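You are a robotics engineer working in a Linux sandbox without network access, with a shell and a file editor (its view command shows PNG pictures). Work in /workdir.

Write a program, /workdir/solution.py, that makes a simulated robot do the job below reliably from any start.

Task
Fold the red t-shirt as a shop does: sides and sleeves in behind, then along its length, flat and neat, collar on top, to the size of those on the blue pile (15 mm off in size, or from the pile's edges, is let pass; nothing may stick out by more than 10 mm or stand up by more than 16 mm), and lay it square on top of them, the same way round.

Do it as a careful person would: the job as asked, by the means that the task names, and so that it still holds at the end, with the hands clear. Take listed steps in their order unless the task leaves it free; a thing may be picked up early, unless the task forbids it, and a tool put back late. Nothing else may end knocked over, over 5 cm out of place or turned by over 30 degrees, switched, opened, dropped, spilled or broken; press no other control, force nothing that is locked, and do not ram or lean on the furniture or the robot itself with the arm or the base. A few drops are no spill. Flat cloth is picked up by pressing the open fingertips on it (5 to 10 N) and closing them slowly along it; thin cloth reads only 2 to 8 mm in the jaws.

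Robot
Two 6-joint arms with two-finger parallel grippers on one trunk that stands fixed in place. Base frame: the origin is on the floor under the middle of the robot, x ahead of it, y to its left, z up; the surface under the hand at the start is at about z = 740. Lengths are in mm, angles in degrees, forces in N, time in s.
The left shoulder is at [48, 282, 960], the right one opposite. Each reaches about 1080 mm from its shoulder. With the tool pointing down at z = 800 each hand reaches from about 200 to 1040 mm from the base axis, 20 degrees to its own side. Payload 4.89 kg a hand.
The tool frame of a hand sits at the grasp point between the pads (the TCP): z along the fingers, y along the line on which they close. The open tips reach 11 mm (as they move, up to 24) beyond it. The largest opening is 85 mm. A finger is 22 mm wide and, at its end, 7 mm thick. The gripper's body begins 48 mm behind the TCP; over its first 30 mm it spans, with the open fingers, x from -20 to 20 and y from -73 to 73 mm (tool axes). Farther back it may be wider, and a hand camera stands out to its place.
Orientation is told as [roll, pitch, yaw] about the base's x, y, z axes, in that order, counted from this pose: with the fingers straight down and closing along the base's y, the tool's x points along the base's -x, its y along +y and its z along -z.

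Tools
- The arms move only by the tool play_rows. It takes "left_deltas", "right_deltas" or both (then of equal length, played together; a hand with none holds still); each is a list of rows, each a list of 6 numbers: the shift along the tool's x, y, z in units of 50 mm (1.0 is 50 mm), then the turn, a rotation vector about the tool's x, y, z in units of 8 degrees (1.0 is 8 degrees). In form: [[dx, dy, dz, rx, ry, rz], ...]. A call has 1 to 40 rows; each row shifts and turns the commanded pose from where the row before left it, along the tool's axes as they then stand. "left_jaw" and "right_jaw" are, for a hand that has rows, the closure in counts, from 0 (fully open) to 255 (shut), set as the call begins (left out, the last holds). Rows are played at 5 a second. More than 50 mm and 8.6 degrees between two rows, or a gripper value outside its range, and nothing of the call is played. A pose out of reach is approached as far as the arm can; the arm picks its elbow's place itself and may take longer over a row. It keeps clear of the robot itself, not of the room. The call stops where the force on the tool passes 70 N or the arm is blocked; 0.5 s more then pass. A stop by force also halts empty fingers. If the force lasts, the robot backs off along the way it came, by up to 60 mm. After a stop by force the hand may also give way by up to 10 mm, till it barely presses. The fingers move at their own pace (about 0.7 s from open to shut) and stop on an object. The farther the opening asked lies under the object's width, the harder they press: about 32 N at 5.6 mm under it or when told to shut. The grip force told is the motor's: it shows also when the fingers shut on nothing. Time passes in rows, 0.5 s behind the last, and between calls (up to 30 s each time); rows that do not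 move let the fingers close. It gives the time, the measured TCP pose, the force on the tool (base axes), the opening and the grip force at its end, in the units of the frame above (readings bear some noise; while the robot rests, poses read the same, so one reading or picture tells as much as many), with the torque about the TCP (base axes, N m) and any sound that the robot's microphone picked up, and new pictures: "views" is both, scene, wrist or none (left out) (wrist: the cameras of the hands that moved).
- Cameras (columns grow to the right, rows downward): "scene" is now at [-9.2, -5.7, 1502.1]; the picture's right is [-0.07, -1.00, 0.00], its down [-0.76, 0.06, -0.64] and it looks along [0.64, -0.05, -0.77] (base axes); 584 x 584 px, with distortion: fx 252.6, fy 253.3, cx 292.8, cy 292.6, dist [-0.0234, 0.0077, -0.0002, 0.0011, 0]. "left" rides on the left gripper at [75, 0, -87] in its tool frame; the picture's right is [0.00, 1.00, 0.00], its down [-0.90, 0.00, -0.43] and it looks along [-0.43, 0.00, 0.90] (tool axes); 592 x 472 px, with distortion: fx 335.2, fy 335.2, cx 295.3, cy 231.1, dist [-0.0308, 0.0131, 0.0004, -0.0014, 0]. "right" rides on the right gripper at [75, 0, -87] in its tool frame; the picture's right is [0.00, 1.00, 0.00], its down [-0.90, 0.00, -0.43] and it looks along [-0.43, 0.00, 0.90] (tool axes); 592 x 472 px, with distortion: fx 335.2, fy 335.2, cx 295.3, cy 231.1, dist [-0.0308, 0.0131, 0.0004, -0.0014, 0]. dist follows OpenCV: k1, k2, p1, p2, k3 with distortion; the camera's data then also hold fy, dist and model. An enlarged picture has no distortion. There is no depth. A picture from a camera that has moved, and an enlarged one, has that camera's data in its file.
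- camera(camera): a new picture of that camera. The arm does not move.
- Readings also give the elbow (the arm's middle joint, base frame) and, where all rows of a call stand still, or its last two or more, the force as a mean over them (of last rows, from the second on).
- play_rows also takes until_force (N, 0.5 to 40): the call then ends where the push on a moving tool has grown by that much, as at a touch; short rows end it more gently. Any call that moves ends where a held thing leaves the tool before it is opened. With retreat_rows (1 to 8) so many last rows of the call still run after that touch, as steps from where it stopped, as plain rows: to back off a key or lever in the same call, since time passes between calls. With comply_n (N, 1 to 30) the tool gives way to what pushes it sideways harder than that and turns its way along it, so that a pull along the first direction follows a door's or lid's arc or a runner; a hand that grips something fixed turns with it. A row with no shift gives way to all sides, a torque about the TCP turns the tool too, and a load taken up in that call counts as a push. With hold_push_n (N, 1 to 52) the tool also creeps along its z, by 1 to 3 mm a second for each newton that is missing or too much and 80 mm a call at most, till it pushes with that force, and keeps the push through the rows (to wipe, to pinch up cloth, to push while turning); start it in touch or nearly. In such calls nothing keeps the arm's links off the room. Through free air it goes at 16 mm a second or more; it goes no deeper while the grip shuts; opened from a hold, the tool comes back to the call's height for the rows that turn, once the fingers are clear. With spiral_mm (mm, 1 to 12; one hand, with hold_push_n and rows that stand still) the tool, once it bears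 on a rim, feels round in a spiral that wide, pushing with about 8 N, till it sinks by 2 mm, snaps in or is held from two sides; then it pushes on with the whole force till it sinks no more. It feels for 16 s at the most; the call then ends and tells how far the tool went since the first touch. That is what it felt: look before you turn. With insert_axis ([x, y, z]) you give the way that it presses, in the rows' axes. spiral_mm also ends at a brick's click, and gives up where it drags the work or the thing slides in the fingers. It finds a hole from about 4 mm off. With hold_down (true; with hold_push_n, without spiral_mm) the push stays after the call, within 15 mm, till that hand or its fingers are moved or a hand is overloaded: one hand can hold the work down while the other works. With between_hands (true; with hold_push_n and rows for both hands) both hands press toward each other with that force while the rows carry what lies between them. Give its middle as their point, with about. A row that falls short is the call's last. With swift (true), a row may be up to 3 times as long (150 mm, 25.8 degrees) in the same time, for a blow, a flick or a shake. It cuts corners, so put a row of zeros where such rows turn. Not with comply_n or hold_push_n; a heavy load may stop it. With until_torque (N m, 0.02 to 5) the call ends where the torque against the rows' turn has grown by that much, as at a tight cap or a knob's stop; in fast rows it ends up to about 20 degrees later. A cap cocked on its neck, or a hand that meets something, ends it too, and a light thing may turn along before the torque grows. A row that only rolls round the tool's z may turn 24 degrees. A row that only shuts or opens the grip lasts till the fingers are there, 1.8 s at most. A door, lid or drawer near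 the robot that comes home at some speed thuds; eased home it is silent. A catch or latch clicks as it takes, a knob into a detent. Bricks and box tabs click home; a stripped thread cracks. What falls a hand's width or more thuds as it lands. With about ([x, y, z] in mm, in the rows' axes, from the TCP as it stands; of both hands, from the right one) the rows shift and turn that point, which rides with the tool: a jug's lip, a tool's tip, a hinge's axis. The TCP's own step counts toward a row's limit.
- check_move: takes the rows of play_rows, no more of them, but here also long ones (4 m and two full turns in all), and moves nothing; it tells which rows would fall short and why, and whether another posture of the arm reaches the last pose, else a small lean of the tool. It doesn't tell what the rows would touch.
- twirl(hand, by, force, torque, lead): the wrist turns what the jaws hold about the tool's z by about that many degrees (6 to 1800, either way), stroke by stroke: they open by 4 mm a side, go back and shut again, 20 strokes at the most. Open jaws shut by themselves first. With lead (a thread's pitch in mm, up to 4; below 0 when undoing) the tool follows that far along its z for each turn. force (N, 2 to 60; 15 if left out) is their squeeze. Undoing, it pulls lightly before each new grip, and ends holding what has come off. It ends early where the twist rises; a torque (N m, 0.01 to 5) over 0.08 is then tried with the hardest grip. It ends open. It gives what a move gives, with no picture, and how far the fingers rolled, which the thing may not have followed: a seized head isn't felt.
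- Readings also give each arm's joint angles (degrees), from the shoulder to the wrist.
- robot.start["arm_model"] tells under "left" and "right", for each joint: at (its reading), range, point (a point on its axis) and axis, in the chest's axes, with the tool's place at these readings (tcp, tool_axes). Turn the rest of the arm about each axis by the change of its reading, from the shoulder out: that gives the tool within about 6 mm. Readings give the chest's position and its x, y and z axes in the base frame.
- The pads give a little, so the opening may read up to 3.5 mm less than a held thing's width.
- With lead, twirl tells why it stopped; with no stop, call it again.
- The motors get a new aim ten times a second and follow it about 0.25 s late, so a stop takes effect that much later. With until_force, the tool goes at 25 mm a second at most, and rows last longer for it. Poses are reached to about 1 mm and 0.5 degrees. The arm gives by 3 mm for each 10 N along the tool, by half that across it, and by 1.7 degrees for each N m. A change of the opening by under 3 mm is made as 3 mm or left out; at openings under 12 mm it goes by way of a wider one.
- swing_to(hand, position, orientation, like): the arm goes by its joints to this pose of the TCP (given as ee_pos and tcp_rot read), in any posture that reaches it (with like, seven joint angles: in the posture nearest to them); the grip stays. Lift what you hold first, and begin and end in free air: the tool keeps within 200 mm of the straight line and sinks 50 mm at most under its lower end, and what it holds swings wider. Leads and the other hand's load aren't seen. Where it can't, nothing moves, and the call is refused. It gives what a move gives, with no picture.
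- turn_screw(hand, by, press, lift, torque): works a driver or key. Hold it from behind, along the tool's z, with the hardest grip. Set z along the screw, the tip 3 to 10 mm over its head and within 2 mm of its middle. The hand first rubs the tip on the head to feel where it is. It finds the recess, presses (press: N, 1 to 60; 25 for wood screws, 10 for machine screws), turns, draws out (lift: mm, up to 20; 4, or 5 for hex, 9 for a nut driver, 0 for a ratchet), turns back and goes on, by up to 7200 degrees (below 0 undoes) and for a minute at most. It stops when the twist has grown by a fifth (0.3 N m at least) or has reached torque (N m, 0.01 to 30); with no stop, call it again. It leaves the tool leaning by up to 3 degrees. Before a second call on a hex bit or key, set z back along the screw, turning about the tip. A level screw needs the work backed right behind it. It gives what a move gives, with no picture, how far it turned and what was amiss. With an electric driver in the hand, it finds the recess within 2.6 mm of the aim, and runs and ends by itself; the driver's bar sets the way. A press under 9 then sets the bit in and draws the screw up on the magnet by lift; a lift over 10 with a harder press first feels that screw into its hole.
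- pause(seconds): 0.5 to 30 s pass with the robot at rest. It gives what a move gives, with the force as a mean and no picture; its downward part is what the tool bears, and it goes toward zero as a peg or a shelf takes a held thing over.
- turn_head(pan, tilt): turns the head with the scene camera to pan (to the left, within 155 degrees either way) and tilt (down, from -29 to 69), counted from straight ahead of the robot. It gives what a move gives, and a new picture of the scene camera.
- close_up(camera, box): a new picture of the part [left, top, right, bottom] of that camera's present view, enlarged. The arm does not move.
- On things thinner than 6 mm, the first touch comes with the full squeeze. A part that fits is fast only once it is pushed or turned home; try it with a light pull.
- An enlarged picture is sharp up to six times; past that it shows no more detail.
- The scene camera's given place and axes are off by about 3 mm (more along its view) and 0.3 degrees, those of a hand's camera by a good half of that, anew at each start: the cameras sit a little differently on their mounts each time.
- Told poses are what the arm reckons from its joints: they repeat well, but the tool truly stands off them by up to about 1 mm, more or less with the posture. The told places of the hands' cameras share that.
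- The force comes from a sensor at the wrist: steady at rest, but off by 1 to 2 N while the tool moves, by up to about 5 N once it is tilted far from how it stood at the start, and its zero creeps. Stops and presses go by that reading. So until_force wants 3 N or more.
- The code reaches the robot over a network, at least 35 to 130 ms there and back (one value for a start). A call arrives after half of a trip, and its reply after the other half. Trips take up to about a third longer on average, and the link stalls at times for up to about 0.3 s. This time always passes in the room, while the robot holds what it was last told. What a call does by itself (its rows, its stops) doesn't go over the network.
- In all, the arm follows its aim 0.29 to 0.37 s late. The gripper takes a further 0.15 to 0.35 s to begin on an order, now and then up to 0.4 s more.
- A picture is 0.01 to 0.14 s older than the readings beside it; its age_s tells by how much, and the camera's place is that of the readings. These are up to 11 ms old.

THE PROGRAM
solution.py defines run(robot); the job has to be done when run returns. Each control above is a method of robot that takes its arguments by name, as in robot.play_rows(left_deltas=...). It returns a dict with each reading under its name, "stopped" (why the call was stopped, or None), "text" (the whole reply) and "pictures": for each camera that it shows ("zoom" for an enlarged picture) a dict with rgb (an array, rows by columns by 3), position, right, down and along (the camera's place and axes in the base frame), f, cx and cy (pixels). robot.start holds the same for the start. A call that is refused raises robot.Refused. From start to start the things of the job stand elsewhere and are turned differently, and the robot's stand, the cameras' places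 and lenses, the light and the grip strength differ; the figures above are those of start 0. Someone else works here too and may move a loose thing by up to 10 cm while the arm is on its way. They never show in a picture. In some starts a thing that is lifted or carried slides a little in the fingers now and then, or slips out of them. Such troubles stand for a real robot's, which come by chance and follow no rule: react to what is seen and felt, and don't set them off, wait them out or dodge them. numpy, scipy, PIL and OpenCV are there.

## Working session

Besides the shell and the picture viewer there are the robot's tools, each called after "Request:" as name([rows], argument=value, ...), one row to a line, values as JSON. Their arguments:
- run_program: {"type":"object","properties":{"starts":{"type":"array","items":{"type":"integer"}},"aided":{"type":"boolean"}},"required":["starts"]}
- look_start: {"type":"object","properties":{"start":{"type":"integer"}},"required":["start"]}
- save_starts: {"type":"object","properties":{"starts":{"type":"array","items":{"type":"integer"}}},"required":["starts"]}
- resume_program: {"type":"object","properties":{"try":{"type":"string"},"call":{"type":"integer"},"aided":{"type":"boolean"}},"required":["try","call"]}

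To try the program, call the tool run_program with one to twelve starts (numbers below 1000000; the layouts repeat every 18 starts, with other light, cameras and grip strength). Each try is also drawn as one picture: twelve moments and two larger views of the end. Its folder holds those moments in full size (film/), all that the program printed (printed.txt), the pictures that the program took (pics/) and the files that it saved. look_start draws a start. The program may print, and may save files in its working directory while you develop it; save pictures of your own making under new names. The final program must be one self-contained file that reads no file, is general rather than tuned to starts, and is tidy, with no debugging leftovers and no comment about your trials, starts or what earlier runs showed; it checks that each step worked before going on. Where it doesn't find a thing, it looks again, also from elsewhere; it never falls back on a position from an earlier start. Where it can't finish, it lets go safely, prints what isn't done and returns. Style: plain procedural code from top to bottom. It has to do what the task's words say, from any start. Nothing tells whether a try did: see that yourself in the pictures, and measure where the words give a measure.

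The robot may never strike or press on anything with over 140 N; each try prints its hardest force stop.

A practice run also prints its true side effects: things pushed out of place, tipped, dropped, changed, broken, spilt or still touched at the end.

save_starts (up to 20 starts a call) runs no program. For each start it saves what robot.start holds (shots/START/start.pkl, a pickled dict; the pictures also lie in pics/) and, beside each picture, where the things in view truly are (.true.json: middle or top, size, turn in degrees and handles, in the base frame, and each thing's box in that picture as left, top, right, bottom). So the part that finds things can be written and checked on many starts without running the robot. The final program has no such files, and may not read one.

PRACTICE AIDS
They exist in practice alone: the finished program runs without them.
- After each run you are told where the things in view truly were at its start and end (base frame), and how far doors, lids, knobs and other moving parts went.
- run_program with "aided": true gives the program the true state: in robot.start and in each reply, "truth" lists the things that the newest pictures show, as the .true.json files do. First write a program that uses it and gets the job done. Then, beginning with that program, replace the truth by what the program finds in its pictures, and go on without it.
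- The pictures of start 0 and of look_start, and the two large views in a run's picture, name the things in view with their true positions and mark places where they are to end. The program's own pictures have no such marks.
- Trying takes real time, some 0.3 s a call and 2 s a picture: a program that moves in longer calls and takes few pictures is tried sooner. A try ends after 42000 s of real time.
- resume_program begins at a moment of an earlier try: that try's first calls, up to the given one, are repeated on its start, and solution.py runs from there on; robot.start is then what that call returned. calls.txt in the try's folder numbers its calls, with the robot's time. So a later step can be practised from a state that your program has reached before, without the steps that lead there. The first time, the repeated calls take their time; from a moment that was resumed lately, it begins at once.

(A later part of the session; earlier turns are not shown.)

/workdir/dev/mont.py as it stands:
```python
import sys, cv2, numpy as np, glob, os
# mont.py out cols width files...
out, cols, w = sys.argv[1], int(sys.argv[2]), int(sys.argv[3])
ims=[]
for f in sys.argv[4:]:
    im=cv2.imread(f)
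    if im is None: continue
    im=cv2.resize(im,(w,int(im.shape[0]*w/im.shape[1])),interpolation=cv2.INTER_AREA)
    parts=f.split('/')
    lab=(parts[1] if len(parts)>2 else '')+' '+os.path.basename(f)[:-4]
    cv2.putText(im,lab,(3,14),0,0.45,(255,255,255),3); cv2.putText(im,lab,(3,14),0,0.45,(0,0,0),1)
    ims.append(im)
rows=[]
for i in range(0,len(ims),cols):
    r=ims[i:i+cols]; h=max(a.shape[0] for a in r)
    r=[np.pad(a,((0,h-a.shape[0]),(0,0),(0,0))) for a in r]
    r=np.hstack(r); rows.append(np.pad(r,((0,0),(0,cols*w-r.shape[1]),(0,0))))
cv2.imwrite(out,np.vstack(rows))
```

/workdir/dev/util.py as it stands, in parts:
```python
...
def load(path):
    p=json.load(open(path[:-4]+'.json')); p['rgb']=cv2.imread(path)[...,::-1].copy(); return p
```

Request:
run_program(starts=[0,3,9], aided=true)

```text
start 0: the program ran to its end; ended at 29 s after 12 calls; force stops 0; side effects: none; picture: runs/003_start0/film.png
truly, at the start (base frame, mm): red t-shirt middle [615.0, -65.0, 742.0], its own corners (two of the hem, then the upper outer ends) [[410.0, 86.0, 742.0], [410.0, -215.0, 743.0], [716.0, -295.0, 743.0], [716.0, 166.0, 743.0]], the middle of its top edge [795.0, -65.0, 742.0], 100% lying open; folded blue t-shirt middle [504.0, -330.0, 770.0], turned -92.0 degrees; folded blue t-shirt middle [509.0, -324.0, 750.0], turned -95.0 degrees; pink napkin middle [517.0, 370.0, 746.0], its own corners [[403.0, 461.0, 744.0], [416.0, 218.0, 753.0], [519.0, 444.0, 745.0], [652.0, 476.0, 744.0]], 66% lying open; green knob middle [644.0, -535.0, 755.0], turned -90.0 degrees; yellow knob middle [582.0, -535.0, 755.0], turned -90.0 degrees; thumb nut middle [715.0, -535.0, 749.0], turned -90.0 degrees; napkin tray middle [800.0, 380.0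, 749.0], turned -90.0 degrees; pink knob middle [520.0, -535.0, 755.0], turned -90.0 degrees; thumb nut middle [777.0, -535.0, 749.0], turned -90.0 degrees; blue cup lid middle [770.0, 540.0, 755.0], turned -90.0 degrees; heart ring middle [525.0, -645.0, 758.0], turned -78.0 degrees
truly, at the end (base frame, mm): red t-shirt middle [610.0, -24.0, 745.0], its own corners (two of the hem, then the upper outer ends) [[650.0, -224.0, 748.0], [496.0, -224.0, 743.0], [426.0, 74.0, 743.0], [587.0, 77.0, 746.0]], the middle of its top edge [649.0, 153.0, 742.0], 72% lying open; folded blue t-shirt middle [504.0, -330.0, 770.0], turned -92.0 degrees; folded blue t-shirt middle [509.0, -324.0, 750.0], turned -95.0 degrees; green knob middle [644.0, -535.0, 755.0], turned -90.0 degrees; pink napkin middle [517.0, 370.0, 746.0], its own corners [[403.0, 461.0, 744.0], [416.0, 218.0, 753.0], [519.0, 444.0, 745.0], [652.0, 476.0, 744.0]], 66% lying open; thumb nut middle [715.0, -535.0, 749.0], turned -90.0 degrees; yellow knob middle [582.0, -535.0, 755.0], turned -90.0 degrees; thumb nut middle [777.0, -535.0, 749.0], turned -90.0 degrees; pink knob middle [520.0, -535.0, 755.0], turned -90.0 degrees; napkin tray middle [800.0, 380.0, 749.0], turned -90.0 degrees; heart ring middle [525.0, -645.0, 758.0], turned -78.0 degrees; onigiri press base middle [650.0, -730.0, 797.0], turned -90.0 degrees; blue cup lid middle [770.0, 540.0, 755.0], turned -90.0 degrees; mould plate middle [765.0, -730.0, 748.0], turned -88.0 degrees
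 t=16.9 real=424 stop=None l [345.6, 61.3, 1221.4] [0.2, -0.1, 90.3] F[-0.6, 0.0, -0.5] o3.5 | r [344.2, -206.4, 1149.6] [-0.4, 0.0, 90.3] F[0.5, -0.1, -0.6] o2.9
go         t=21.8 real=551 stop=None l [834.3, 59.9, 778.3] [-0.1, -0.1, 89.6] F[-0.4, -0.6, 0.3] o3.5 | r [758.5, -208.8, 773.7] [0.0, 0.0, 89.6] F[0.0, 0.1, 0.3] o2.9
    {'name': 'red t-shirt', 'centre': [647.0, -24.0, 744.0], 'top_z': 768.0, 'own_corners': [[759.0, -228.0, 753.0], [496.0, -224.0, 744.0], [426.0, 74.0, 743.0], [829.0, 76.0, 748.0]], 'lies_open': 0.97, 'neck': [649.0, 153.0, 742.0]}
    {'name': 'folded blue t-shirt', 'centre': [509.0, -324.0, 750.0], 'size': [180.0, 199.0, 20.0], 'yaw': -95.0, 'tilt': 0, 'foot_top_z': [740.0, 760.0]}
    {'name': 'folded blue t-shirt', 'centre': [504.0, -330.0, 770.0], 'size': [180.0, 199.0, 20.0], 'yaw': -92.0, 'tilt': 0, 'foot_top_z': [760.0, 781.0]}
go         t=24.9 real=627 stop=None l [590.2, 60.7, 774.0] [-0.2, 0.0, 90.1] F[0.2, -0.8, 0.7] o3.5 | r [661.7, -207.5, 775.4] [0.0, 0.0, 90.0] F[0.1, 0.1, 0.1] o2.9
    {'name': 'red t-shirt', 'centre': [609.0, -24.0, 745.0], 'top_z': 764.0, 'own_corners': [[662.0, -226.0, 755.0], [496.0, -224.0, 743.0], [426.0, 74.0, 743.0], [586.0, 77.0, 745.0]], 'lies_open': 0.72, 'neck': [649.0, 153.0, 742.0]}
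    {'name': 'folded blue t-shirt', 'centre': [509.0, -324.0, 750.0], 'size': [180.0, 199.0, 20.0], 'yaw': -95.0, 'tilt': 0, 'foot_top_z': [740.0, 760.0]}
    {'name': 'folded blue t-shirt', 'centre': [504.0, -330.0, 770.0], 'size': [180.0, 199.0, 20.0], 'yaw': -92.0, 'tilt': 0, 'foot_top_z': [760.0, 781.0]}
still      t=26.4 real=655 stop=None l [590.2, 61.7, 774.1] [-0.2, 0.0, 90.1] F[-0.5, 0.0, -0.2] o29.7 | r [661.8, -207.5, 775.5] [0.0, 0.0, 90.0] F[-0.2, 0.1, 0.1] o29.7
go         t=28.5 real=670 stop=None l [590.4, 212.0, 974.2] [-0.3, 0.1, 90.1] F[0.0, -0.3, 0.0] o29.7 | r [662.6, -357.4, 975.3] [0.0, -0.2, 90.0] F[0.2, 0.0, -0.5] o29.7
    {'name': 'red t-shirt', 'centre': [610.0, -24.0, 745.0], 'top_z': 762.0, 'own_corners': [[650.0, -224.0, 748.0], [496.0, -224.0, 743.0], [426.0, 74.0, 743.0], [587.0, 77.0, 746.0]], 'lies_open': 0.72, 'neck': [649.0, 153.0, 742.0]}
    {'name': 'folded blue t-shirt', 'centre': [504.0, -330.0, 770.0], 'size': [180.0, 199.0, 20.0], 'yaw': -92.0, 'tilt': 0, 'foot_top_z': [760.0, 781.0]}
    {'name': 'folded blue t-shirt', 'centre': [509.0, -324.0, 750.0], 'size': [180.0, 199.0, 20.0], 'yaw': -95.0, 'tilt': 0, 'foot_top_z': [740.0, 760.0]}
wall clock 00:27:41

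start 3: the program ran to its end; ended at 26 s after 12 calls; force stops 0; side effects: none; picture: runs/003_start3/film.png
truly, at the start (base frame, mm): red t-shirt middle [615.0, -65.0, 742.0], its own corners (two of the hem, then the upper outer ends) [[410.0, 86.0, 742.0], [410.0, -215.0, 743.0], [716.0, -295.0, 743.0], [716.0, 166.0, 743.0]], the middle of its top edge [795.0, -65.0, 742.0], 100% lying open; napkin tray middle [800.0, 380.0, 749.0], turned -90.0 degrees; folded blue t-shirt middle [497.0, -349.0, 770.0], turned -86.0 degrees; pink napkin middle [517.0, 370.0, 746.0], its own corners [[403.0, 461.0, 744.0], [416.0, 218.0, 753.0], [519.0, 444.0, 745.0], [652.0, 476.0, 744.0]], 66% lying open; folded blue t-shirt middle [503.0, -342.0, 750.0], turned -88.0 degrees; green knob middle [644.0, -535.0, 755.0], turned -90.0 degrees; yellow knob middle [582.0, -535.0, 755.0], turned -90.0 degrees; thumb nut middle [715.0, -535.0, 749.0], turned -90.0 degrees; pink knob middle [520.0, -535.0, 755.0], turned -90.0 degrees; thumb nut middle [777.0, -535.0, 749.0], turned -90.0 degrees; blue cup lid middle [770.0, 540.0, 755.0], turned -90.0 degrees; heart ring middle [525.0, -645.0, 758.0], turned -78.0 degrees
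truly, at the end (base frame, mm): red t-shirt middle [609.0, -19.0, 745.0], its own corners (two of the hem, then the upper outer ends) [[645.0, -226.0, 749.0], [496.0, -217.0, 747.0], [428.0, 85.0, 742.0], [574.0, 76.0, 752.0]], the middle of its top edge [651.0, 157.0, 742.0], 71% lying open; folded blue t-shirt middle [497.0, -349.0, 770.0], turned -86.0 degrees; folded blue t-shirt middle [503.0, -342.0, 750.0], turned -88.0 degrees; green knob middle [644.0, -535.0, 755.0], turned -90.0 degrees; pink napkin middle [517.0, 370.0, 746.0], its own corners [[403.0, 461.0, 744.0], [416.0, 218.0, 753.0], [519.0, 444.0, 745.0], [652.0, 476.0, 744.0]], 66% lying open; thumb nut middle [715.0, -535.0, 749.0], turned -90.0 degrees; yellow knob middle [582.0, -535.0, 755.0], turned -90.0 degrees; thumb nut middle [777.0, -535.0, 749.0], turned -90.0 degrees; pink knob middle [520.0, -535.0, 755.0], turned -90.0 degrees; napkin tray middle [800.0, 380.0, 749.0], turned -90.0 degrees; heart ring middle [525.0, -645.0, 758.0], turned -78.0 degrees; onigiri press base middle [650.0, -730.0, 797.0], turned -90.0 degrees; blue cup lid middle [770.0, 540.0, 755.0], turned -90.0 degrees; mould plate middle [765.0, -730.0, 748.0], turned -88.0 degrees
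      t=13.4 real=365 stop=None l [344.8, 63.6, 1221.2] [-0.2, 0.3, 89.7] F[0.4, -0.4, -0.1] o3.1 | r [345.2, -209.0, 1148.6] [0.2, 0.0, 89.8] F[0.2, 0.6, 0.0] o3.6
go         t=18.4 real=602 stop=None l [831.6, 65.3, 775.4] [0.1, -0.2, 90.0] F[0.1, 0.1, 0.9] o3.1 | r [761.5, -204.0, 776.4] [-0.3, -0.5, 90.2] F[-0.5, 0.6, -0.1] o3.6
    {'name': 'red t-shirt', 'centre': [646.0, -17.0, 744.0], 'top_z': 771.0, 'own_corners': [[759.0, -223.0, 751.0], [498.0, -217.0, 749.0], [427.0, 84.0, 742.0], [824.0, 80.0, 749.0]], 'lies_open': 0.97, 'neck': [649.0, 157.0, 742.0]}
    {'name': 'folded blue t-shirt', 'centre': [503.0, -342.0, 750.0], 'size': [180.0, 199.0, 20.0], 'yaw': -88.0, 'tilt': 0, 'foot_top_z': [740.0, 760.0]}
    {'name': 'folded blue t-shirt', 'centre': [497.0, -349.0, 770.0], 'size': [180.0, 199.0, 20.0], 'yaw': -86.0, 'tilt': 0, 'foot_top_z': [760.0, 781.0]}
go         t=21.9 real=753 stop=None l [590.4, 61.0, 774.9] [0.0, -0.2, 90.0] F[0.5, -0.5, 1.1] o3.1 | r [661.7, -207.1, 775.8] [0.1, 0.3, 90.1] F[0.1, 0.1, 0.6] o3.6
    {'name': 'red t-shirt', 'centre': [610.0, -19.0, 745.0], 'top_z': 769.0, 'own_corners': [[659.0, -226.0, 751.0], [496.0, -217.0, 747.0], [428.0, 85.0, 742.0], [583.0, 76.0, 748.0]], 'lies_open': 0.71, 'neck': [651.0, 157.0, 742.0]}
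    {'name': 'folded blue t-shirt', 'centre': [503.0, -342.0, 750.0], 'size': [180.0, 199.0, 20.0], 'yaw': -88.0, 'tilt': 0, 'foot_top_z': [740.0, 760.0]}
    {'name': 'folded blue t-shirt', 'centre': [497.0, -349.0, 770.0], 'size': [180.0, 199.0, 20.0], 'yaw': -86.0, 'tilt': 0, 'foot_top_z': [760.0, 781.0]}
still      t=23.5 real=801 stop=None l [590.4, 61.1, 774.8] [0.0, -0.2, 90.0] F[0.1, 0.0, 0.5] o30.0 | r [661.8, -207.1, 775.8] [0.1, 0.3, 90.1] F[0.1, 0.0, 0.6] o30.4
go         t=25.7 real=818 stop=None l [589.9, 211.9, 973.9] [0.0, -0.1, 90.0] F[-0.3, -0.2, 0.3] o30.0 | r [661.1, -357.1, 974.8] [0.1, 0.2, 90.1] F[-0.2, 0.4, 0.1] o30.4
    {'name': 'red t-shirt', 'centre': [609.0, -19.0, 745.0], 'top_z': 767.0, 'own_corners': [[645.0, -226.0, 749.0], [496.0, -217.0, 747.0], [428.0, 85.0, 742.0], [574.0, 76.0, 752.0]], 'lies_open': 0.71, 'neck': [651.0, 157.0, 742.0]}
    {'name': 'folded blue t-shirt', 'centre': [497.0, -349.0, 770.0], 'size': [180.0, 199.0, 20.0], 'yaw': -86.0, 'tilt': 0, 'foot_top_z': [760.0, 781.0]}
    {'name': 'folded blue t-shirt', 'centre': [503.0, -342.0, 750.0], 'size': [180.0, 199.0, 20.0], 'yaw': -88.0, 'tilt': 0, 'foot_top_z': [740.0, 760.0]}
wall clock 00:30:08

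start 9: the program ran to its end; ended at 27 s after 12 calls; force stops 0; side effects: none; picture: runs/003_start9/film.png
truly, at the start (base frame, mm): red t-shirt middle [615.0, -65.0, 742.0], its own corners (two of the hem, then the upper outer ends) [[410.0, 86.0, 742.0], [410.0, -215.0, 743.0], [716.0, -295.0, 743.0], [716.0, 166.0, 743.0]], the middle of its top edge [795.0, -65.0, 742.0], 100% lying open; green knob middle [644.0, -535.0, 755.0], turned -90.0 degrees; yellow knob middle [582.0, -535.0, 755.0], turned -90.0 degrees; folded blue t-shirt middle [498.0, -340.0, 770.0], turned -98.0 degrees; thumb nut middle [715.0, -535.0, 749.0], turned -90.0 degrees; folded blue t-shirt middle [504.0, -335.0, 750.0], turned -100.0 degrees; pink knob middle [520.0, -535.0, 755.0], turned -90.0 degrees; thumb nut middle [777.0, -535.0, 749.0], turned -90.0 degrees; pink napkin middle [517.0, 370.0, 746.0], its own corners [[403.0, 461.0, 744.0], [416.0, 218.0, 753.0], [519.0, 444.0, 745.0], [652.0, 476.0, 744.0]], 66% lying open; heart ring middle [525.0, -645.0, 758.0], turned -78.0 degrees; napkin tray middle [800.0, 380.0, 749.0], turned -90.0 degrees; onigiri press base middle [650.0, -730.0, 797.0], turned -90.0 degrees; triangle ring middle [529.0, -730.0, 758.0], turned -99.0 degrees; mould plate middle [765.0, -730.0, 748.0], turned -88.0 degrees; guide bar middle [840.0, -730.0, 745.0], turned -91.0 degrees
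truly, at the end (base frame, mm): red t-shirt middle [600.0, -26.0, 749.0], its own corners (two of the hem, then the upper outer ends) [[651.0, -224.0, 746.0], [506.0, -216.0, 757.0], [432.0, 56.0, 741.0], [587.0, 69.0, 753.0]], the middle of its top edge [605.0, 76.0, 742.0], 64% lying open; folded blue t-shirt middle [498.0, -340.0, 770.0], turned -98.0 degrees; folded blue t-shirt middle [504.0, -335.0, 750.0], turned -100.0 degrees; green knob middle [644.0, -535.0, 755.0], turned -90.0 degrees; pink napkin middle [517.0, 370.0, 746.0], its own corners [[403.0, 461.0, 744.0], [416.0, 218.0, 753.0], [519.0, 444.0, 745.0], [652.0, 476.0, 744.0]], 66% lying open; yellow knob middle [582.0, -535.0, 755.0], turned -90.0 degrees; thumb nut middle [715.0, -535.0, 749.0], turned -90.0 degrees; pink knob middle [520.0, -535.0, 755.0], turned -90.0 degrees; thumb nut middle [777.0, -535.0, 749.0], turned -90.0 degrees; napkin tray middle [800.0, 380.0, 749.0], turned -90.0 degrees; heart ring middle [525.0, -645.0, 758.0], turned -78.0 degrees; onigiri press base middle [650.0, -730.0, 797.0], turned -90.0 degrees; blue cup lid middle [770.0, 540.0, 755.0], turned -90.0 degrees
 t=14.3 real=262 stop=None l [344.9, 65.4, 1222.7] [0.1, 0.3, 89.6] F[1.5, -0.2, -1.2] o2.4 | r [345.1, -207.2, 1149.9] [-0.1, 0.3, 90.1] F[-0.5, 0.6, -0.2] o2.4
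go         t=19.3 real=380 stop=None l [832.9, 63.2, 775.6] [-0.1, -0.1, 90.1] F[0.1, 0.9, 0.1] o2.4 | r [759.3, -205.1, 774.3] [-0.1, -0.2, 90.1] F[-0.9, 0.2, 0.5] o2.4
    {'name': 'red t-shirt', 'centre': [630.0, -26.0, 748.0], 'top_z': 775.0, 'own_corners': [[759.0, -224.0, 747.0], [507.0, -215.0, 758.0], [431.0, 56.0, 741.0], [820.0, 67.0, 753.0]], 'lies_open': 0.83, 'neck': [609.0, 73.0, 742.0]}
    {'name': 'folded blue t-shirt', 'centre': [504.0, -335.0, 750.0], 'size': [180.0, 199.0, 20.0], 'yaw': -100.0, 'tilt': 0, 'foot_top_z': [740.0, 760.0]}
    {'name': 'folded blue t-shirt', 'centre': [498.0, -340.0, 770.0], 'size': [180.0, 199.0, 20.0], 'yaw': -98.0, 'tilt': 0, 'foot_top_z': [760.0, 781.0]}
go         t=22.6 real=469 stop=None l [579.9, 61.4, 776.3] [0.2, -0.1, 90.1] F[-0.2, 1.0, 0.3] o2.4 | r [651.7, -206.6, 775.7] [0.3, -0.2, 90.0] F[-0.2, 0.6, 0.8] o2.4
    {'name': 'red t-shirt', 'centre': [599.0, -26.0, 749.0], 'top_z': 783.0, 'own_corners': [[651.0, -226.0, 748.0], [506.0, -216.0, 757.0], [432.0, 56.0, 741.0], [585.0, 68.0, 747.0]], 'lies_open': 0.63, 'neck': [605.0, 75.0, 741.0]}
    {'name': 'folded blue t-shirt', 'centre': [504.0, -335.0, 750.0], 'size': [180.0, 199.0, 20.0], 'yaw': -100.0, 'tilt': 0, 'foot_top_z': [740.0, 760.0]}
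    {'name': 'folded blue t-shirt', 'centre': [498.0, -340.0, 770.0], 'size': [180.0, 199.0, 20.0], 'yaw': -98.0, 'tilt': 0, 'foot_top_z': [760.0, 781.0]}
still      t=24.3 real=512 stop=None l [579.9, 61.4, 776.2] [0.2, -0.1, 90.1] F[-0.1, 0.4, 0.5] o29.9 | r [651.7, -206.6, 775.7] [0.3, -0.2, 90.0] F[-0.4, 0.4, 0.8] o30.4
go         t=26.5 real=537 stop=None l [579.3, 212.3, 975.2] [0.2, 0.1, 90.1] F[0.5, 0.1, 0.4] o30.4 | r [650.9, -356.6, 975.7] [0.3, -0.3, 90.0] F[-0.1, 0.6, 0.2] o30.4
    {'name': 'red t-shirt', 'centre': [600.0, -26.0, 749.0], 'top_z': 782.0, 'own_corners': [[651.0, -224.0, 746.0], [506.0, -216.0, 757.0], [432.0, 56.0, 741.0], [587.0, 69.0, 753.0]], 'lies_open': 0.64, 'neck': [605.0, 76.0, 742.0]}
    {'name': 'folded blue t-shirt', 'centre': [498.0, -340.0, 770.0], 'size': [180.0, 199.0, 20.0], 'yaw': -98.0, 'tilt': 0, 'foot_top_z': [760.0, 781.0]}
    {'name': 'folded blue t-shirt', 'centre': [504.0, -335.0, 750.0], 'size': [180.0, 199.0, 20.0], 'yaw': -100.0, 'tilt': 0, 'foot_top_z': [740.0, 760.0]}
wall clock 00:25:28
```

```bash
cd /workdir; for s in 0 3 9; do head -7 runs/003_start$s/printed.txt | cut -c1-220; done; ls runs/003_start0/pics/*.png; python3 dev/mont.py dev/t.png 3 500 runs/003_start{0,3,9}/pics/*zoom.png
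```

```text
wall clock 00:16:30
go         t=3.3 real=16 stop=None l [697.6, 145.2, 772.5] [0.0, 0.0, 0.1] F[-0.3, 0.3, -0.1] o38.5 | r [427.6, 74.1, 771.7] [0.0, 0.2, 0.3] F[0.0, 0.0, -0.1] o38.5
still      t=4.8 real=50 stop=None l [697.7, 145.1, 765.4] [0.0, -0.1, 0.1] F[-1.2, 0.5, 8.4] o38.7 | r [428.3, 74.4, 764.5] [-0.2, 0.1, 0.2] F[-1.2, -0.4, 8.2] o38.7
still      t=10.7 real=236 stop=None l [697.9, 144.7, 767.0] [0.1, -0.4, 0.2] F[-1.1, 0.6, 7.1] o4.0 | r [428.5, 73.9, 766.4] [-0.3, -0.1, -0.3] F[1.1, -1.3, 6.8] o2.9
go         t=11.9 real=276 stop=None l [696.8, 128.6, 849.0] [-0.3, 0.3, -0.3] F[-0.5, 0.0, -0.2] o3.5 | r [427.6, 68.2, 806.3] [0.3, 0.3, 0.2] F[0.3, 0.3, -0.2] o2.9
go         t=16.9 real=424 stop=None l [345.6, 61.3, 1221.4] [0.2, -0.1, 90.3] F[-0.6, 0.0, -0.5] o3.5 | r [344.2, -206.4, 1149.6] [-0.4, 0.0, 90.3] F[0.5, -0.1, -0.6] o2.9
go         t=21.8 real=551 stop=None l [834.3, 59.9, 778.3] [-0.1, -0.1, 89.6] F[-0.4, -0.6, 0.3] o3.5 | r [758.5, -208.8, 773.7] [0.0, 0.0, 89.6] F[0.0, 0.1, 0.3] o2.9
wall clock 00:16:29
go         t=3.6 real=14 stop=None l [698.0, 145.9, 770.9] [0.0, 0.2, 0.1] F[0.2, -0.2, 0.4] o37.6 | r [427.8, 74.2, 772.5] [-0.1, 0.1, 0.0] F[-0.1, 0.1, -0.1] o37.6
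still      t=5.2 real=48 stop=None l [697.0, 145.8, 765.3] [0.0, 0.1, 0.1] F[0.0, 0.2, 3.1] o37.6 | r [427.5, 74.0, 765.3] [0.0, 0.0, 0.0] F[-0.4, 0.1, 2.4] o37.6
still      t=7.0 real=124 stop=None l [697.7, 145.4, 766.6] [0.0, 0.0, 0.1] F[0.5, -0.1, 5.1] o3.1 | r [428.1, 74.1, 766.5] [-0.1, 0.0, 0.0] F[-0.3, 0.2, 5.1] o3.6
go         t=8.4 real=187 stop=None l [696.3, 128.5, 848.6] [0.0, 0.1, 0.1] F[0.0, -0.3, -0.4] o3.1 | r [427.7, 69.4, 808.1] [-0.1, 0.0, 0.0] F[0.0, 0.6, -0.2] o3.6
go         t=13.4 real=365 stop=None l [344.8, 63.6, 1221.2] [-0.2, 0.3, 89.7] F[0.4, -0.4, -0.1] o3.1 | r [345.2, -209.0, 1148.6] [0.2, 0.0, 89.8] F[0.2, 0.6, 0.0] o3.6
go         t=18.4 real=602 stop=None l [831.6, 65.3, 775.4] [0.1, -0.2, 90.0] F[0.1, 0.1, 0.9] o3.1 | r [761.5, -204.0, 776.4] [-0.3, -0.5, 90.2] F[-0.5, 0.6, -0.1] o3.6
wall clock 00:16:29
go         t=3.8 real=17 stop=None l [697.1, 151.0, 771.7] [0.0, 0.1, 0.0] F[-0.2, 0.3, 0.1] o28.4 | r [426.8, 78.7, 772.5] [0.1, 0.1, 0.0] F[0.0, 0.4, 0.4] o27.9
still      t=5.4 real=51 stop=None l [697.1, 151.0, 766.0] [0.0, 0.0, 0.0] F[-0.6, 0.5, 4.8] o28.4 | r [426.7, 78.6, 767.5] [0.1, 0.0, 0.0] F[-0.5, 0.3, 0.6] o27.9
still      t=7.8 real=130 stop=None l [697.6, 150.8, 766.4] [0.1, -0.1, 0.1] F[-1.1, 0.6, 6.4] o2.4 | r [426.6, 78.6, 768.0] [0.2, 0.0, 0.0] F[-0.5, 0.3, 1.4] o2.0
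go         t=9.2 real=160 stop=None l [696.7, 133.5, 848.0] [0.1, 0.0, 0.1] F[1.0, 0.5, 0.2] o2.0 | r [428.7, 73.7, 809.0] [-0.3, 0.0, 0.0] F[-0.3, 0.3, 0.1] o2.0
go         t=14.3 real=262 stop=None l [344.9, 65.4, 1222.7] [0.1, 0.3, 89.6] F[1.5, -0.2, -1.2] o2.4 | r [345.1, -207.2, 1149.9] [-0.1, 0.3, 90.1] F[-0.5, 0.6, -0.2] o2.4
go         t=19.3 real=380 stop=None l [832.9, 63.2, 775.6] [-0.1, -0.1, 90.1] F[0.1, 0.9, 0.1] o2.4 | r [759.3, -205.1, 774.3] [-0.1, -0.2, 90.1] F[-0.9, 0.2, 0.5] o2.4
runs/003_start0/pics/000_left.png
runs/003_start0/pics/000_right.png
runs/003_start0/pics/000_scene.png
runs/003_start0/pics/002_left.png
runs/003_start0/pics/002_right.png
runs/003_start0/pics/003_left.png
runs/003_start0/pics/003_right.png
runs/003_start0/pics/005_left.png
runs/003_start0/pics/005_right.png
runs/003_start0/pics/006_scene.png
runs/003_start0/pics/007_left.png
runs/003_start0/pics/007_right.png
runs/003_start0/pics/007_scene.png
runs/003_start0/pics/008_zoom.png
runs/003_start0/pics/009_left.png
runs/003_start0/pics/009_right.png
runs/003_start0/pics/010_zoom.png
runs/003_start0/pics/011_left.png
runs/003_start0/pics/011_right.png
runs/003_start0/pics/012_left.png
runs/003_start0/pics/012_right.png
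runs/003_start0/pics/014_zoom.png
```

View /workdir/dev/t.png

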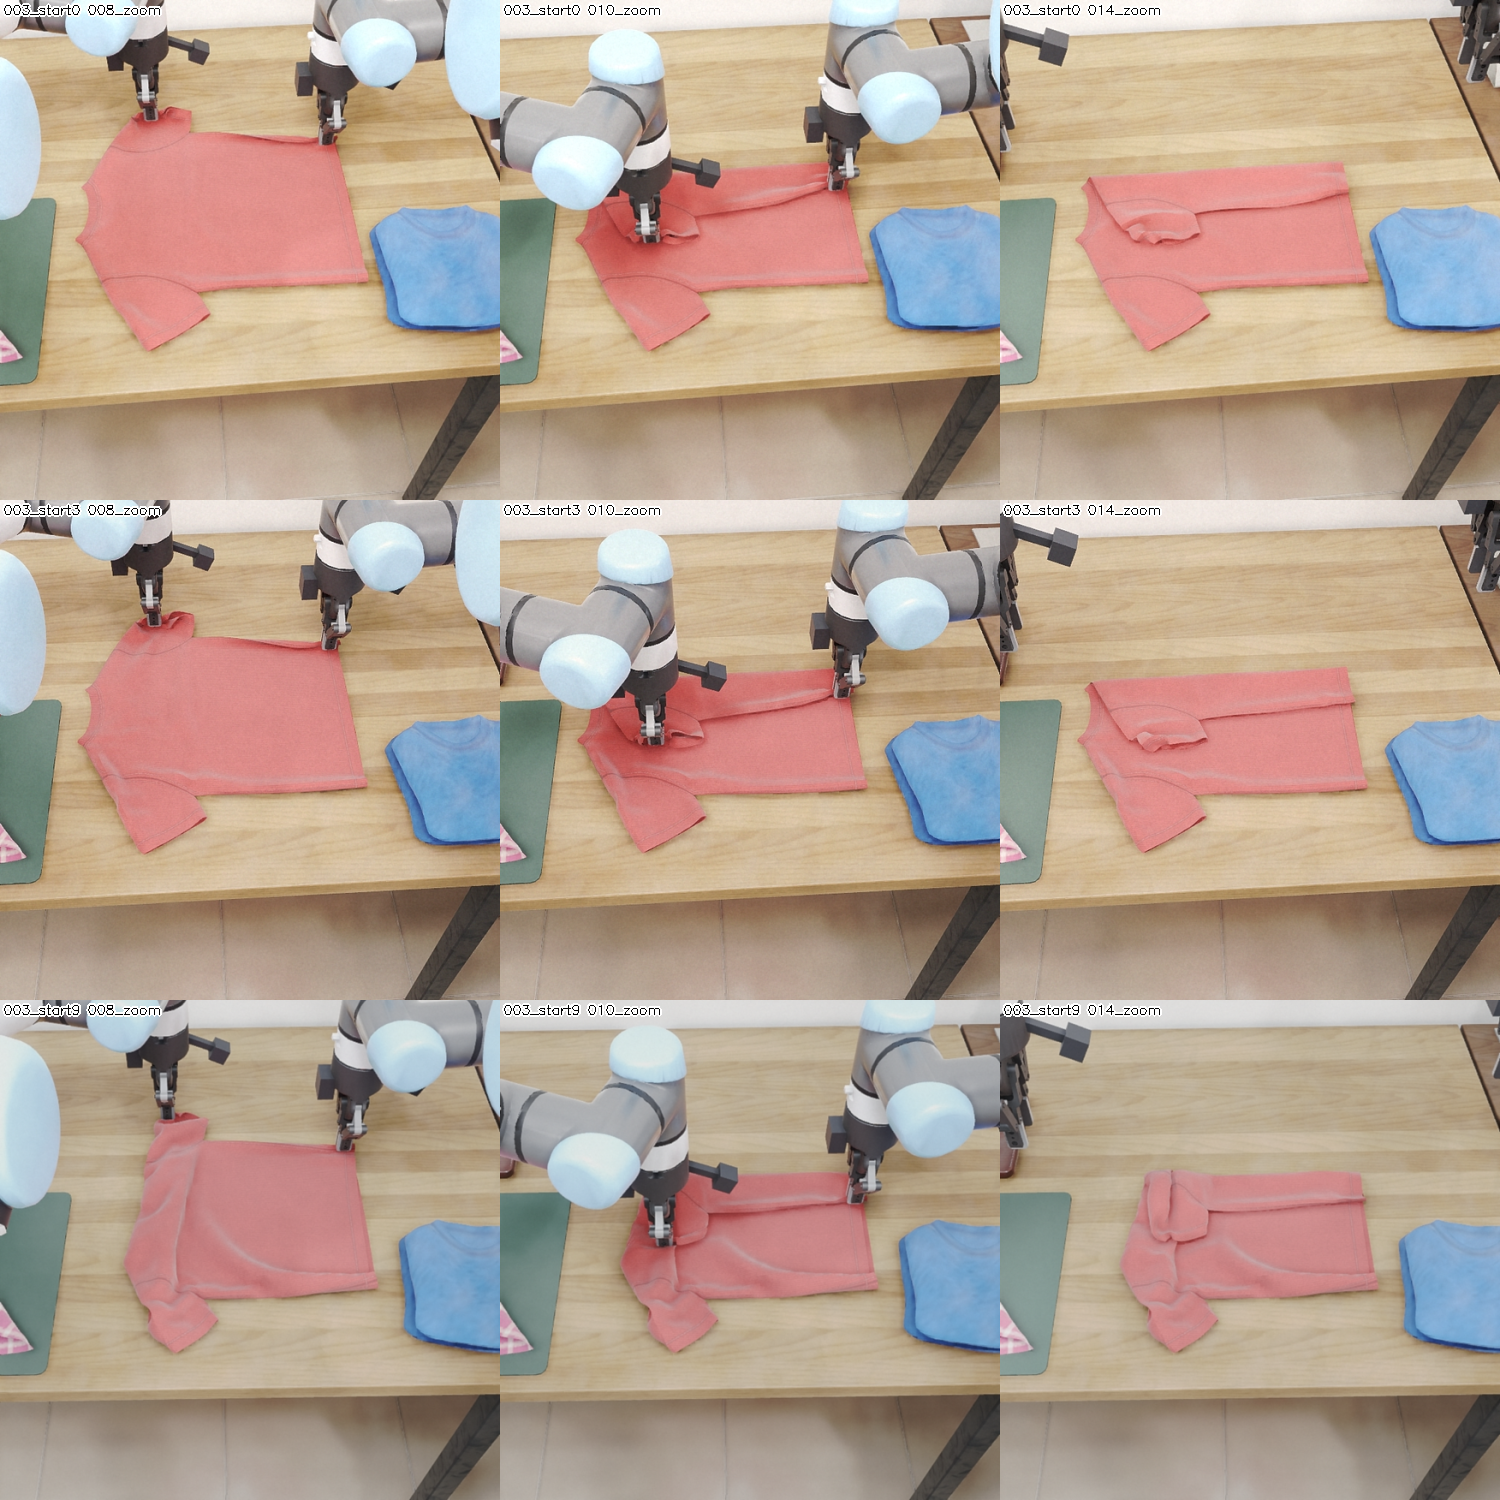

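```bash
cd /workdir; python3 - <<'E'
import cv2
for s in (0,3,9):
    im=cv2.imread(f'runs/003_start{s}/pics/006_scene.png'); cv2.imwrite(f'dev/h{s}.png',im[120:460,130:470])
E
python3 dev/mont.py dev/t.png 3 500 dev/h{0,3,9}.png runs/003_start{0,3,9}/pics/003_left.png runs/003_start{0,3,9}/pics/003_right.png runs/003_start{0,3,9}/pics/011_left.png
```

```text
[ WARN:0@0.029] global loadsave.cpp:275 findDecoder imread_('runs/003_start3/pics/003_left.png'): can't open/read file: check file path/integrity
[ WARN:0@0.029] global loadsave.cpp:275 findDecoder imread_('runs/003_start9/pics/003_left.png'): can't open/read file: check file path/integrity
[ WARN:0@0.040] global loadsave.cpp:275 findDecoder imread_('runs/003_start3/pics/003_right.png'): can't open/read file: check file path/integrity
[ WARN:0@0.040] global loadsave.cpp:275 findDecoder imread_('runs/003_start9/pics/003_right.png'): can't open/read file: check file path/integrity
```

View /workdir/dev/t.png

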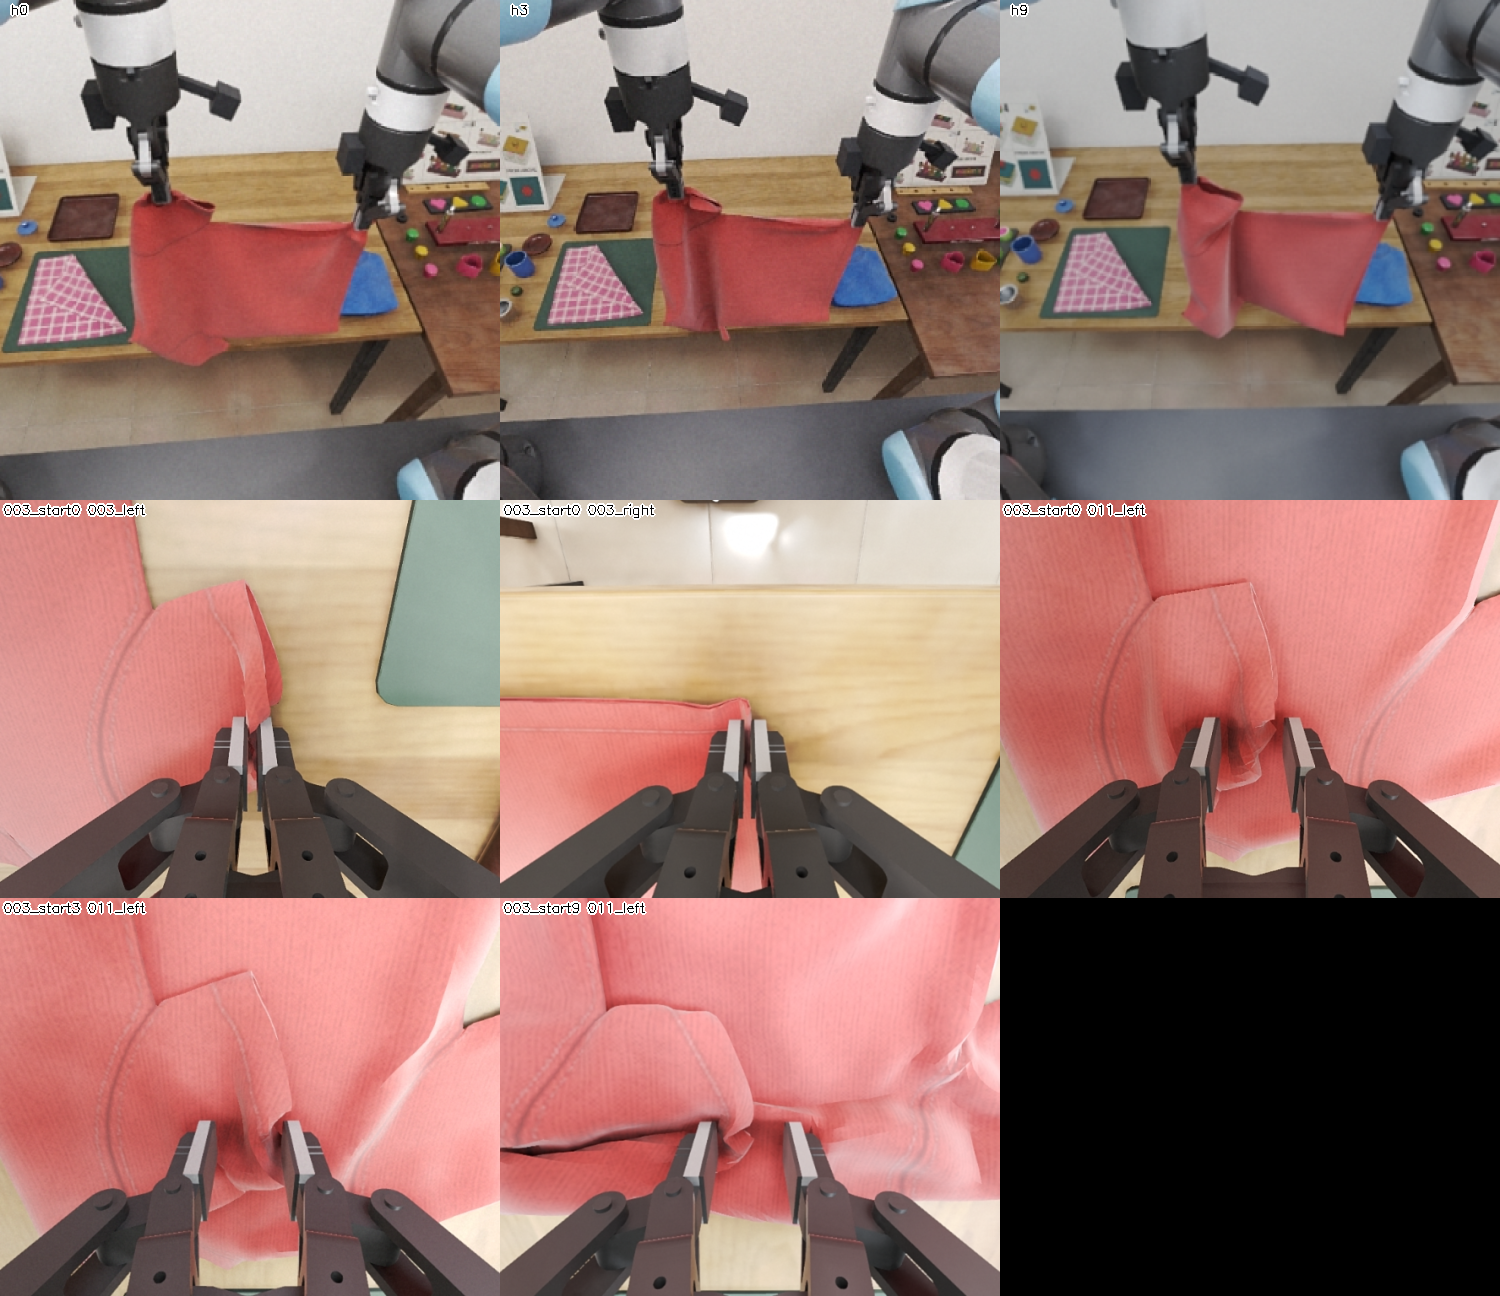

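```bash
cd /workdir; cat > dev/kin.py <<'E'
import numpy as np, pickle
from scipy.spatial.transform import Rotation as Rot
M = pickle.load(open('/workdir/shots/0/start.pkl','rb'))['arm_model']
CH = np.array([0,0,960.])
DOWN = np.diag([-1., 1., -1.])
def axes(roll=0, pitch=0, yaw=0):
    return Rot.from_euler('xyz', [roll, pitch, yaw], degrees=True).as_matrix() @ DOWN
J=[0,1,3,4,5,6]
def fk(h,q):
    m=M[h]; R=np.eye(3); t=np.zeros(3); pts=[]; axs=[]
    for j,a in zip(J,q):
        p=np.array(m['point'][j]); ax=np.array(m['axis'][j]); ax=ax/np.linalg.norm(ax)
        pts.append(R@p+t+CH); axs.append(R@ax)
        Rj=Rot.from_rotvec(ax*np.radians(a-m['at'][j])).as_matrix()
        t=R@(p-Rj@p)+t; R=R@Rj
    return R@np.array(m['tcp'])+t+CH, R@np.array(m['tool_axes']).T, np.array(pts), np.array(axs)
def ik(h,p,R,q=None):
    q=np.array([M[h]['at'][j] for j in J]) if q is None else np.array(q,float)
    lo=np.array([M[h]['range'][j][0] for j in J]); hi=np.array([M[h]['range'][j][1] for j in J])
    for it in range(120):
        P,Q,pts,axs=fk(h,q)
        e=np.r_[np.asarray(p)-P,300*Rot.from_matrix(R@Q.T).as_rotvec()]
        n=np.linalg.norm(e)
        if n<0.3: break
        if n>80: e*=80/n
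        Jm=np.r_[np.cross(axs,P-pts).T,300*axs.T]
        q=np.clip(q+np.degrees(Jm.T@np.linalg.solve(Jm@Jm.T+100*np.eye(6),e)),lo,hi)
    return q,n
def spheres(h,q):
    P,Q,pts,axs=fk(h,q); out=[]
    def cap(a,b,r,nm):
        for f in np.linspace(0,1,max(2,int(np.linalg.norm(b-a)/15))): out.append((*(a+(b-a)*f),r)); names.append(nm)
    names=[]
    u=lambda v:v/np.linalg.norm(v)
    inw=u(pts[4]-pts[3])
    cap(pts[1],pts[2]+inw*131,62,'upper'); cap(pts[2]-inw*10,pts[2]+inw*160,62,'elbow')
    cap(pts[2],pts[3],45,'fore'); cap(pts[3]-inw*25,pts[4],45,'w1')
    cap(pts[4]-u(pts[5]-pts[4])*25,pts[5],45,'w2'); z=Q[:,2]; x=Q[:,0]; y=Q[:,1]
    cap(pts[5]-z*25,P-z*95,43,'w3'); cap(P-z*95,P+z*10,14,'fing')
    cap(P-z*65-y*45,P-z*65+y*45,22,'link')
    cap(P-z*95+x*78,P-z*110+x*30,18,'cam'); cap(P-z*120-x*34,P-z*100-x*34,20,'box')
    return np.array(out),names
def clearance(ql,qr):
    a,na=spheres('left',ql); b,nb=spheres('right',qr)
    D=np.linalg.norm(a[:,None,:3]-b[None,:,:3],axis=-1)-a[:,None,3]-b[None,:,3]
    i,j=np.unravel_index(D.argmin(),D.shape)
    return D[i,j],na[i],nb[j]
def test(pl,Rl,pr,Rr):
    ql,el=ik('left',pl,Rl); qr,er=ik('right',pr,Rr)
    c=clearance(ql,qr)
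    return 'eL %.0f eR %.0f elb %.0f %.0f clr %.0f %s/%s'%(el,er,ql[2],qr[2],*c)
E
cat > dev/k1.py <<'E'
from kin import *
print(ik('left',[755.5,24.7,767.2],axes(0,0,-90)), ik('right',[755.2,-154.9,766.3],axes(0,0,90)))
for x0,c in ((410,-65),(510,-15),(510,35),(460,85)):
  print('layout',x0,c)
  for th in (30,45,60,75,90):
    d=np.array([np.cos(np.radians(th)),np.sin(np.radians(th)),0]); n=np.array([-d[1],d[0],0])
    m=np.array([x0+170,c+90,766.])
    s=''
    for lean in (0,10):
        s+=' | '+test(m+n*68,axes(0,0,th-90)@Rot.from_euler('y',0,degrees=True).as_matrix() if lean==0 else Rot.from_rotvec(-d*np.radians(lean)).as_matrix()@axes(0,0,th-90),m-n*68,Rot.from_rotvec(d*np.radians(lean)).as_matrix()@axes(0,0,th+90))
    print(th,s)
for px,py in ((497,-349),(613,-231),(550,-176),(588,-289)):
    for tilt in (0,15,30,45):
        T=Rot.from_euler('y',-tilt,degrees=True).as_matrix()
        print('pile',px,py,tilt,test([px-92,py+68,808],T@axes(0,0,-90),[px-92,py-68,808],T@axes(0,0,90)))
E
cd dev; python3 k1.py
```

```text
(array([ 19.97319657,  55.02128846,  64.70626736, 119.72254112,
        90.00454957, -70.02850709]), np.float64(0.0020303919648099462)) (array([ 10.50553313,  48.34642147,  78.33567124, 126.67483608,
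        89.99782567, -79.50083524]), np.float64(0.009203530971546563))
layout 410 -65
30  | eL 0 eR 0 elb 109 93 clr 28 box/box | eL 0 eR 0 elb 115 93 clr 64 box/box
45  | eL 0 eR 0 elb 109 89 clr 28 box/box | eL 0 eR 0 elb 117 87 clr 64 box/box
60  | eL 0 eR 0 elb 109 86 clr 28 box/box | eL 0 eR 0 elb 117 82 clr 64 box/box
75  | eL 0 eR 0 elb 109 83 clr 16 w3/w2 | eL 0 eR 0 elb 115 76 clr 64 box/box
90  | eL 0 eR 0 elb 107 80 clr 3 w3/w2 | eL 0 eR 0 elb 112 71 clr 64 w3/w2
layout 510 -15
30  | eL 0 eR 0 elb 97 68 clr 28 box/box | eL 0 eR 0 elb 104 69 clr 64 box/box
45  | eL 0 eR 0 elb 99 64 clr 28 box/box | eL 0 eR 0 elb 106 61 clr 64 box/box
60  | eL 0 eR 0 elb 99 59 clr 28 box/box | eL 0 eR 0 elb 107 53 clr 64 box/box
75  | eL 0 eR 0 elb 99 55 clr 16 w3/w2 | eL 0 eR 0 elb 106 45 clr 64 box/box
90  | eL 0 eR 0 elb 98 51 clr 3 w3/w2 | eL 0 eR 0 elb 104 37 clr 64 box/box
layout 510 35
30  | eL 0 eR 0 elb 101 61 clr 28 box/box | eL 0 eR 0 elb 107 62 clr 64 box/box
45  | eL 0 eR 0 elb 103 55 clr 28 box/box | eL 0 eR 0 elb 110 53 clr 64 box/box
60  | eL 0 eR 0 elb 104 50 clr 28 box/box | eL 0 eR 0 elb 111 43 clr 64 box/box
75  | eL 0 eR 0 elb 103 45 clr 19 w3/w2 | eL 0 eR 0 elb 111 33 clr 64 box/box
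90  | eL 0 eR 0 elb 102 40 clr 6 w3/w2 | eL 0 eR 0 elb 109 20 clr 64 box/box
layout 460 85
30  | eL 0 eR 0 elb 113 63 clr 28 box/box | eL 0 eR 0 elb 118 65 clr 64 box/box
45  | eL 0 eR 0 elb 114 58 clr 28 box/box | eL 0 eR 0 elb 121 57 clr 64 box/box
60  | eL 0 eR 0 elb 115 52 clr 28 box/box | eL 0 eR 0 elb 122 47 clr 64 box/box
75  | eL 0 eR 0 elb 115 47 clr 23 w3/w2 | eL 0 eR 0 elb 122 37 clr 64 box/box
90  | eL 0 eR 0 elb 114 42 clr 10 w3/w2 | eL 0 eR 0 elb 121 26 clr 64 box/box
pile 497 -349 0 eL 0 eR 0 elb 68 147 clr 28 box/box
pile 497 -349 15 eL 0 eR 0 elb 75 158 clr 28 box/box
pile 497 -349 30 eL 0 eR 48 elb 80 164 clr 39 w3/w2
pile 497 -349 45 eL 0 eR 291 elb 82 164 clr 20 w3/upper
pile 613 -231 0 eL 0 eR 0 elb 78 127 clr 28 box/box
pile 613 -231 15 eL 0 eR 0 elb 86 137 clr 28 box/box
pile 613 -231 30 eL 0 eR 0 elb 92 145 clr 28 box/box
pile 613 -231 45 eL 0 eR 0 elb 95 149 clr 28 box/box
pile 550 -176 0 eL 0 eR 0 elb 95 133 clr 28 box/box
pile 550 -176 15 eL 0 eR 0 elb 102 143 clr 28 box/box
pile 550 -176 30 eL 0 eR 0 elb 107 150 clr 28 box/box
pile 550 -176 45 eL 0 eR 0 elb 109 154 clr 28 box/box
pile 588 -289 0 eL 0 eR 0 elb 70 132 clr 28 box/box
pile 588 -289 15 eL 0 eR 0 elb 78 143 clr 28 box/box
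pile 588 -289 30 eL 0 eR 0 elb 84 151 clr 28 box/box
pile 588 -289 45 eL 0 eR 0 elb 87 156 clr 28 box/box
```

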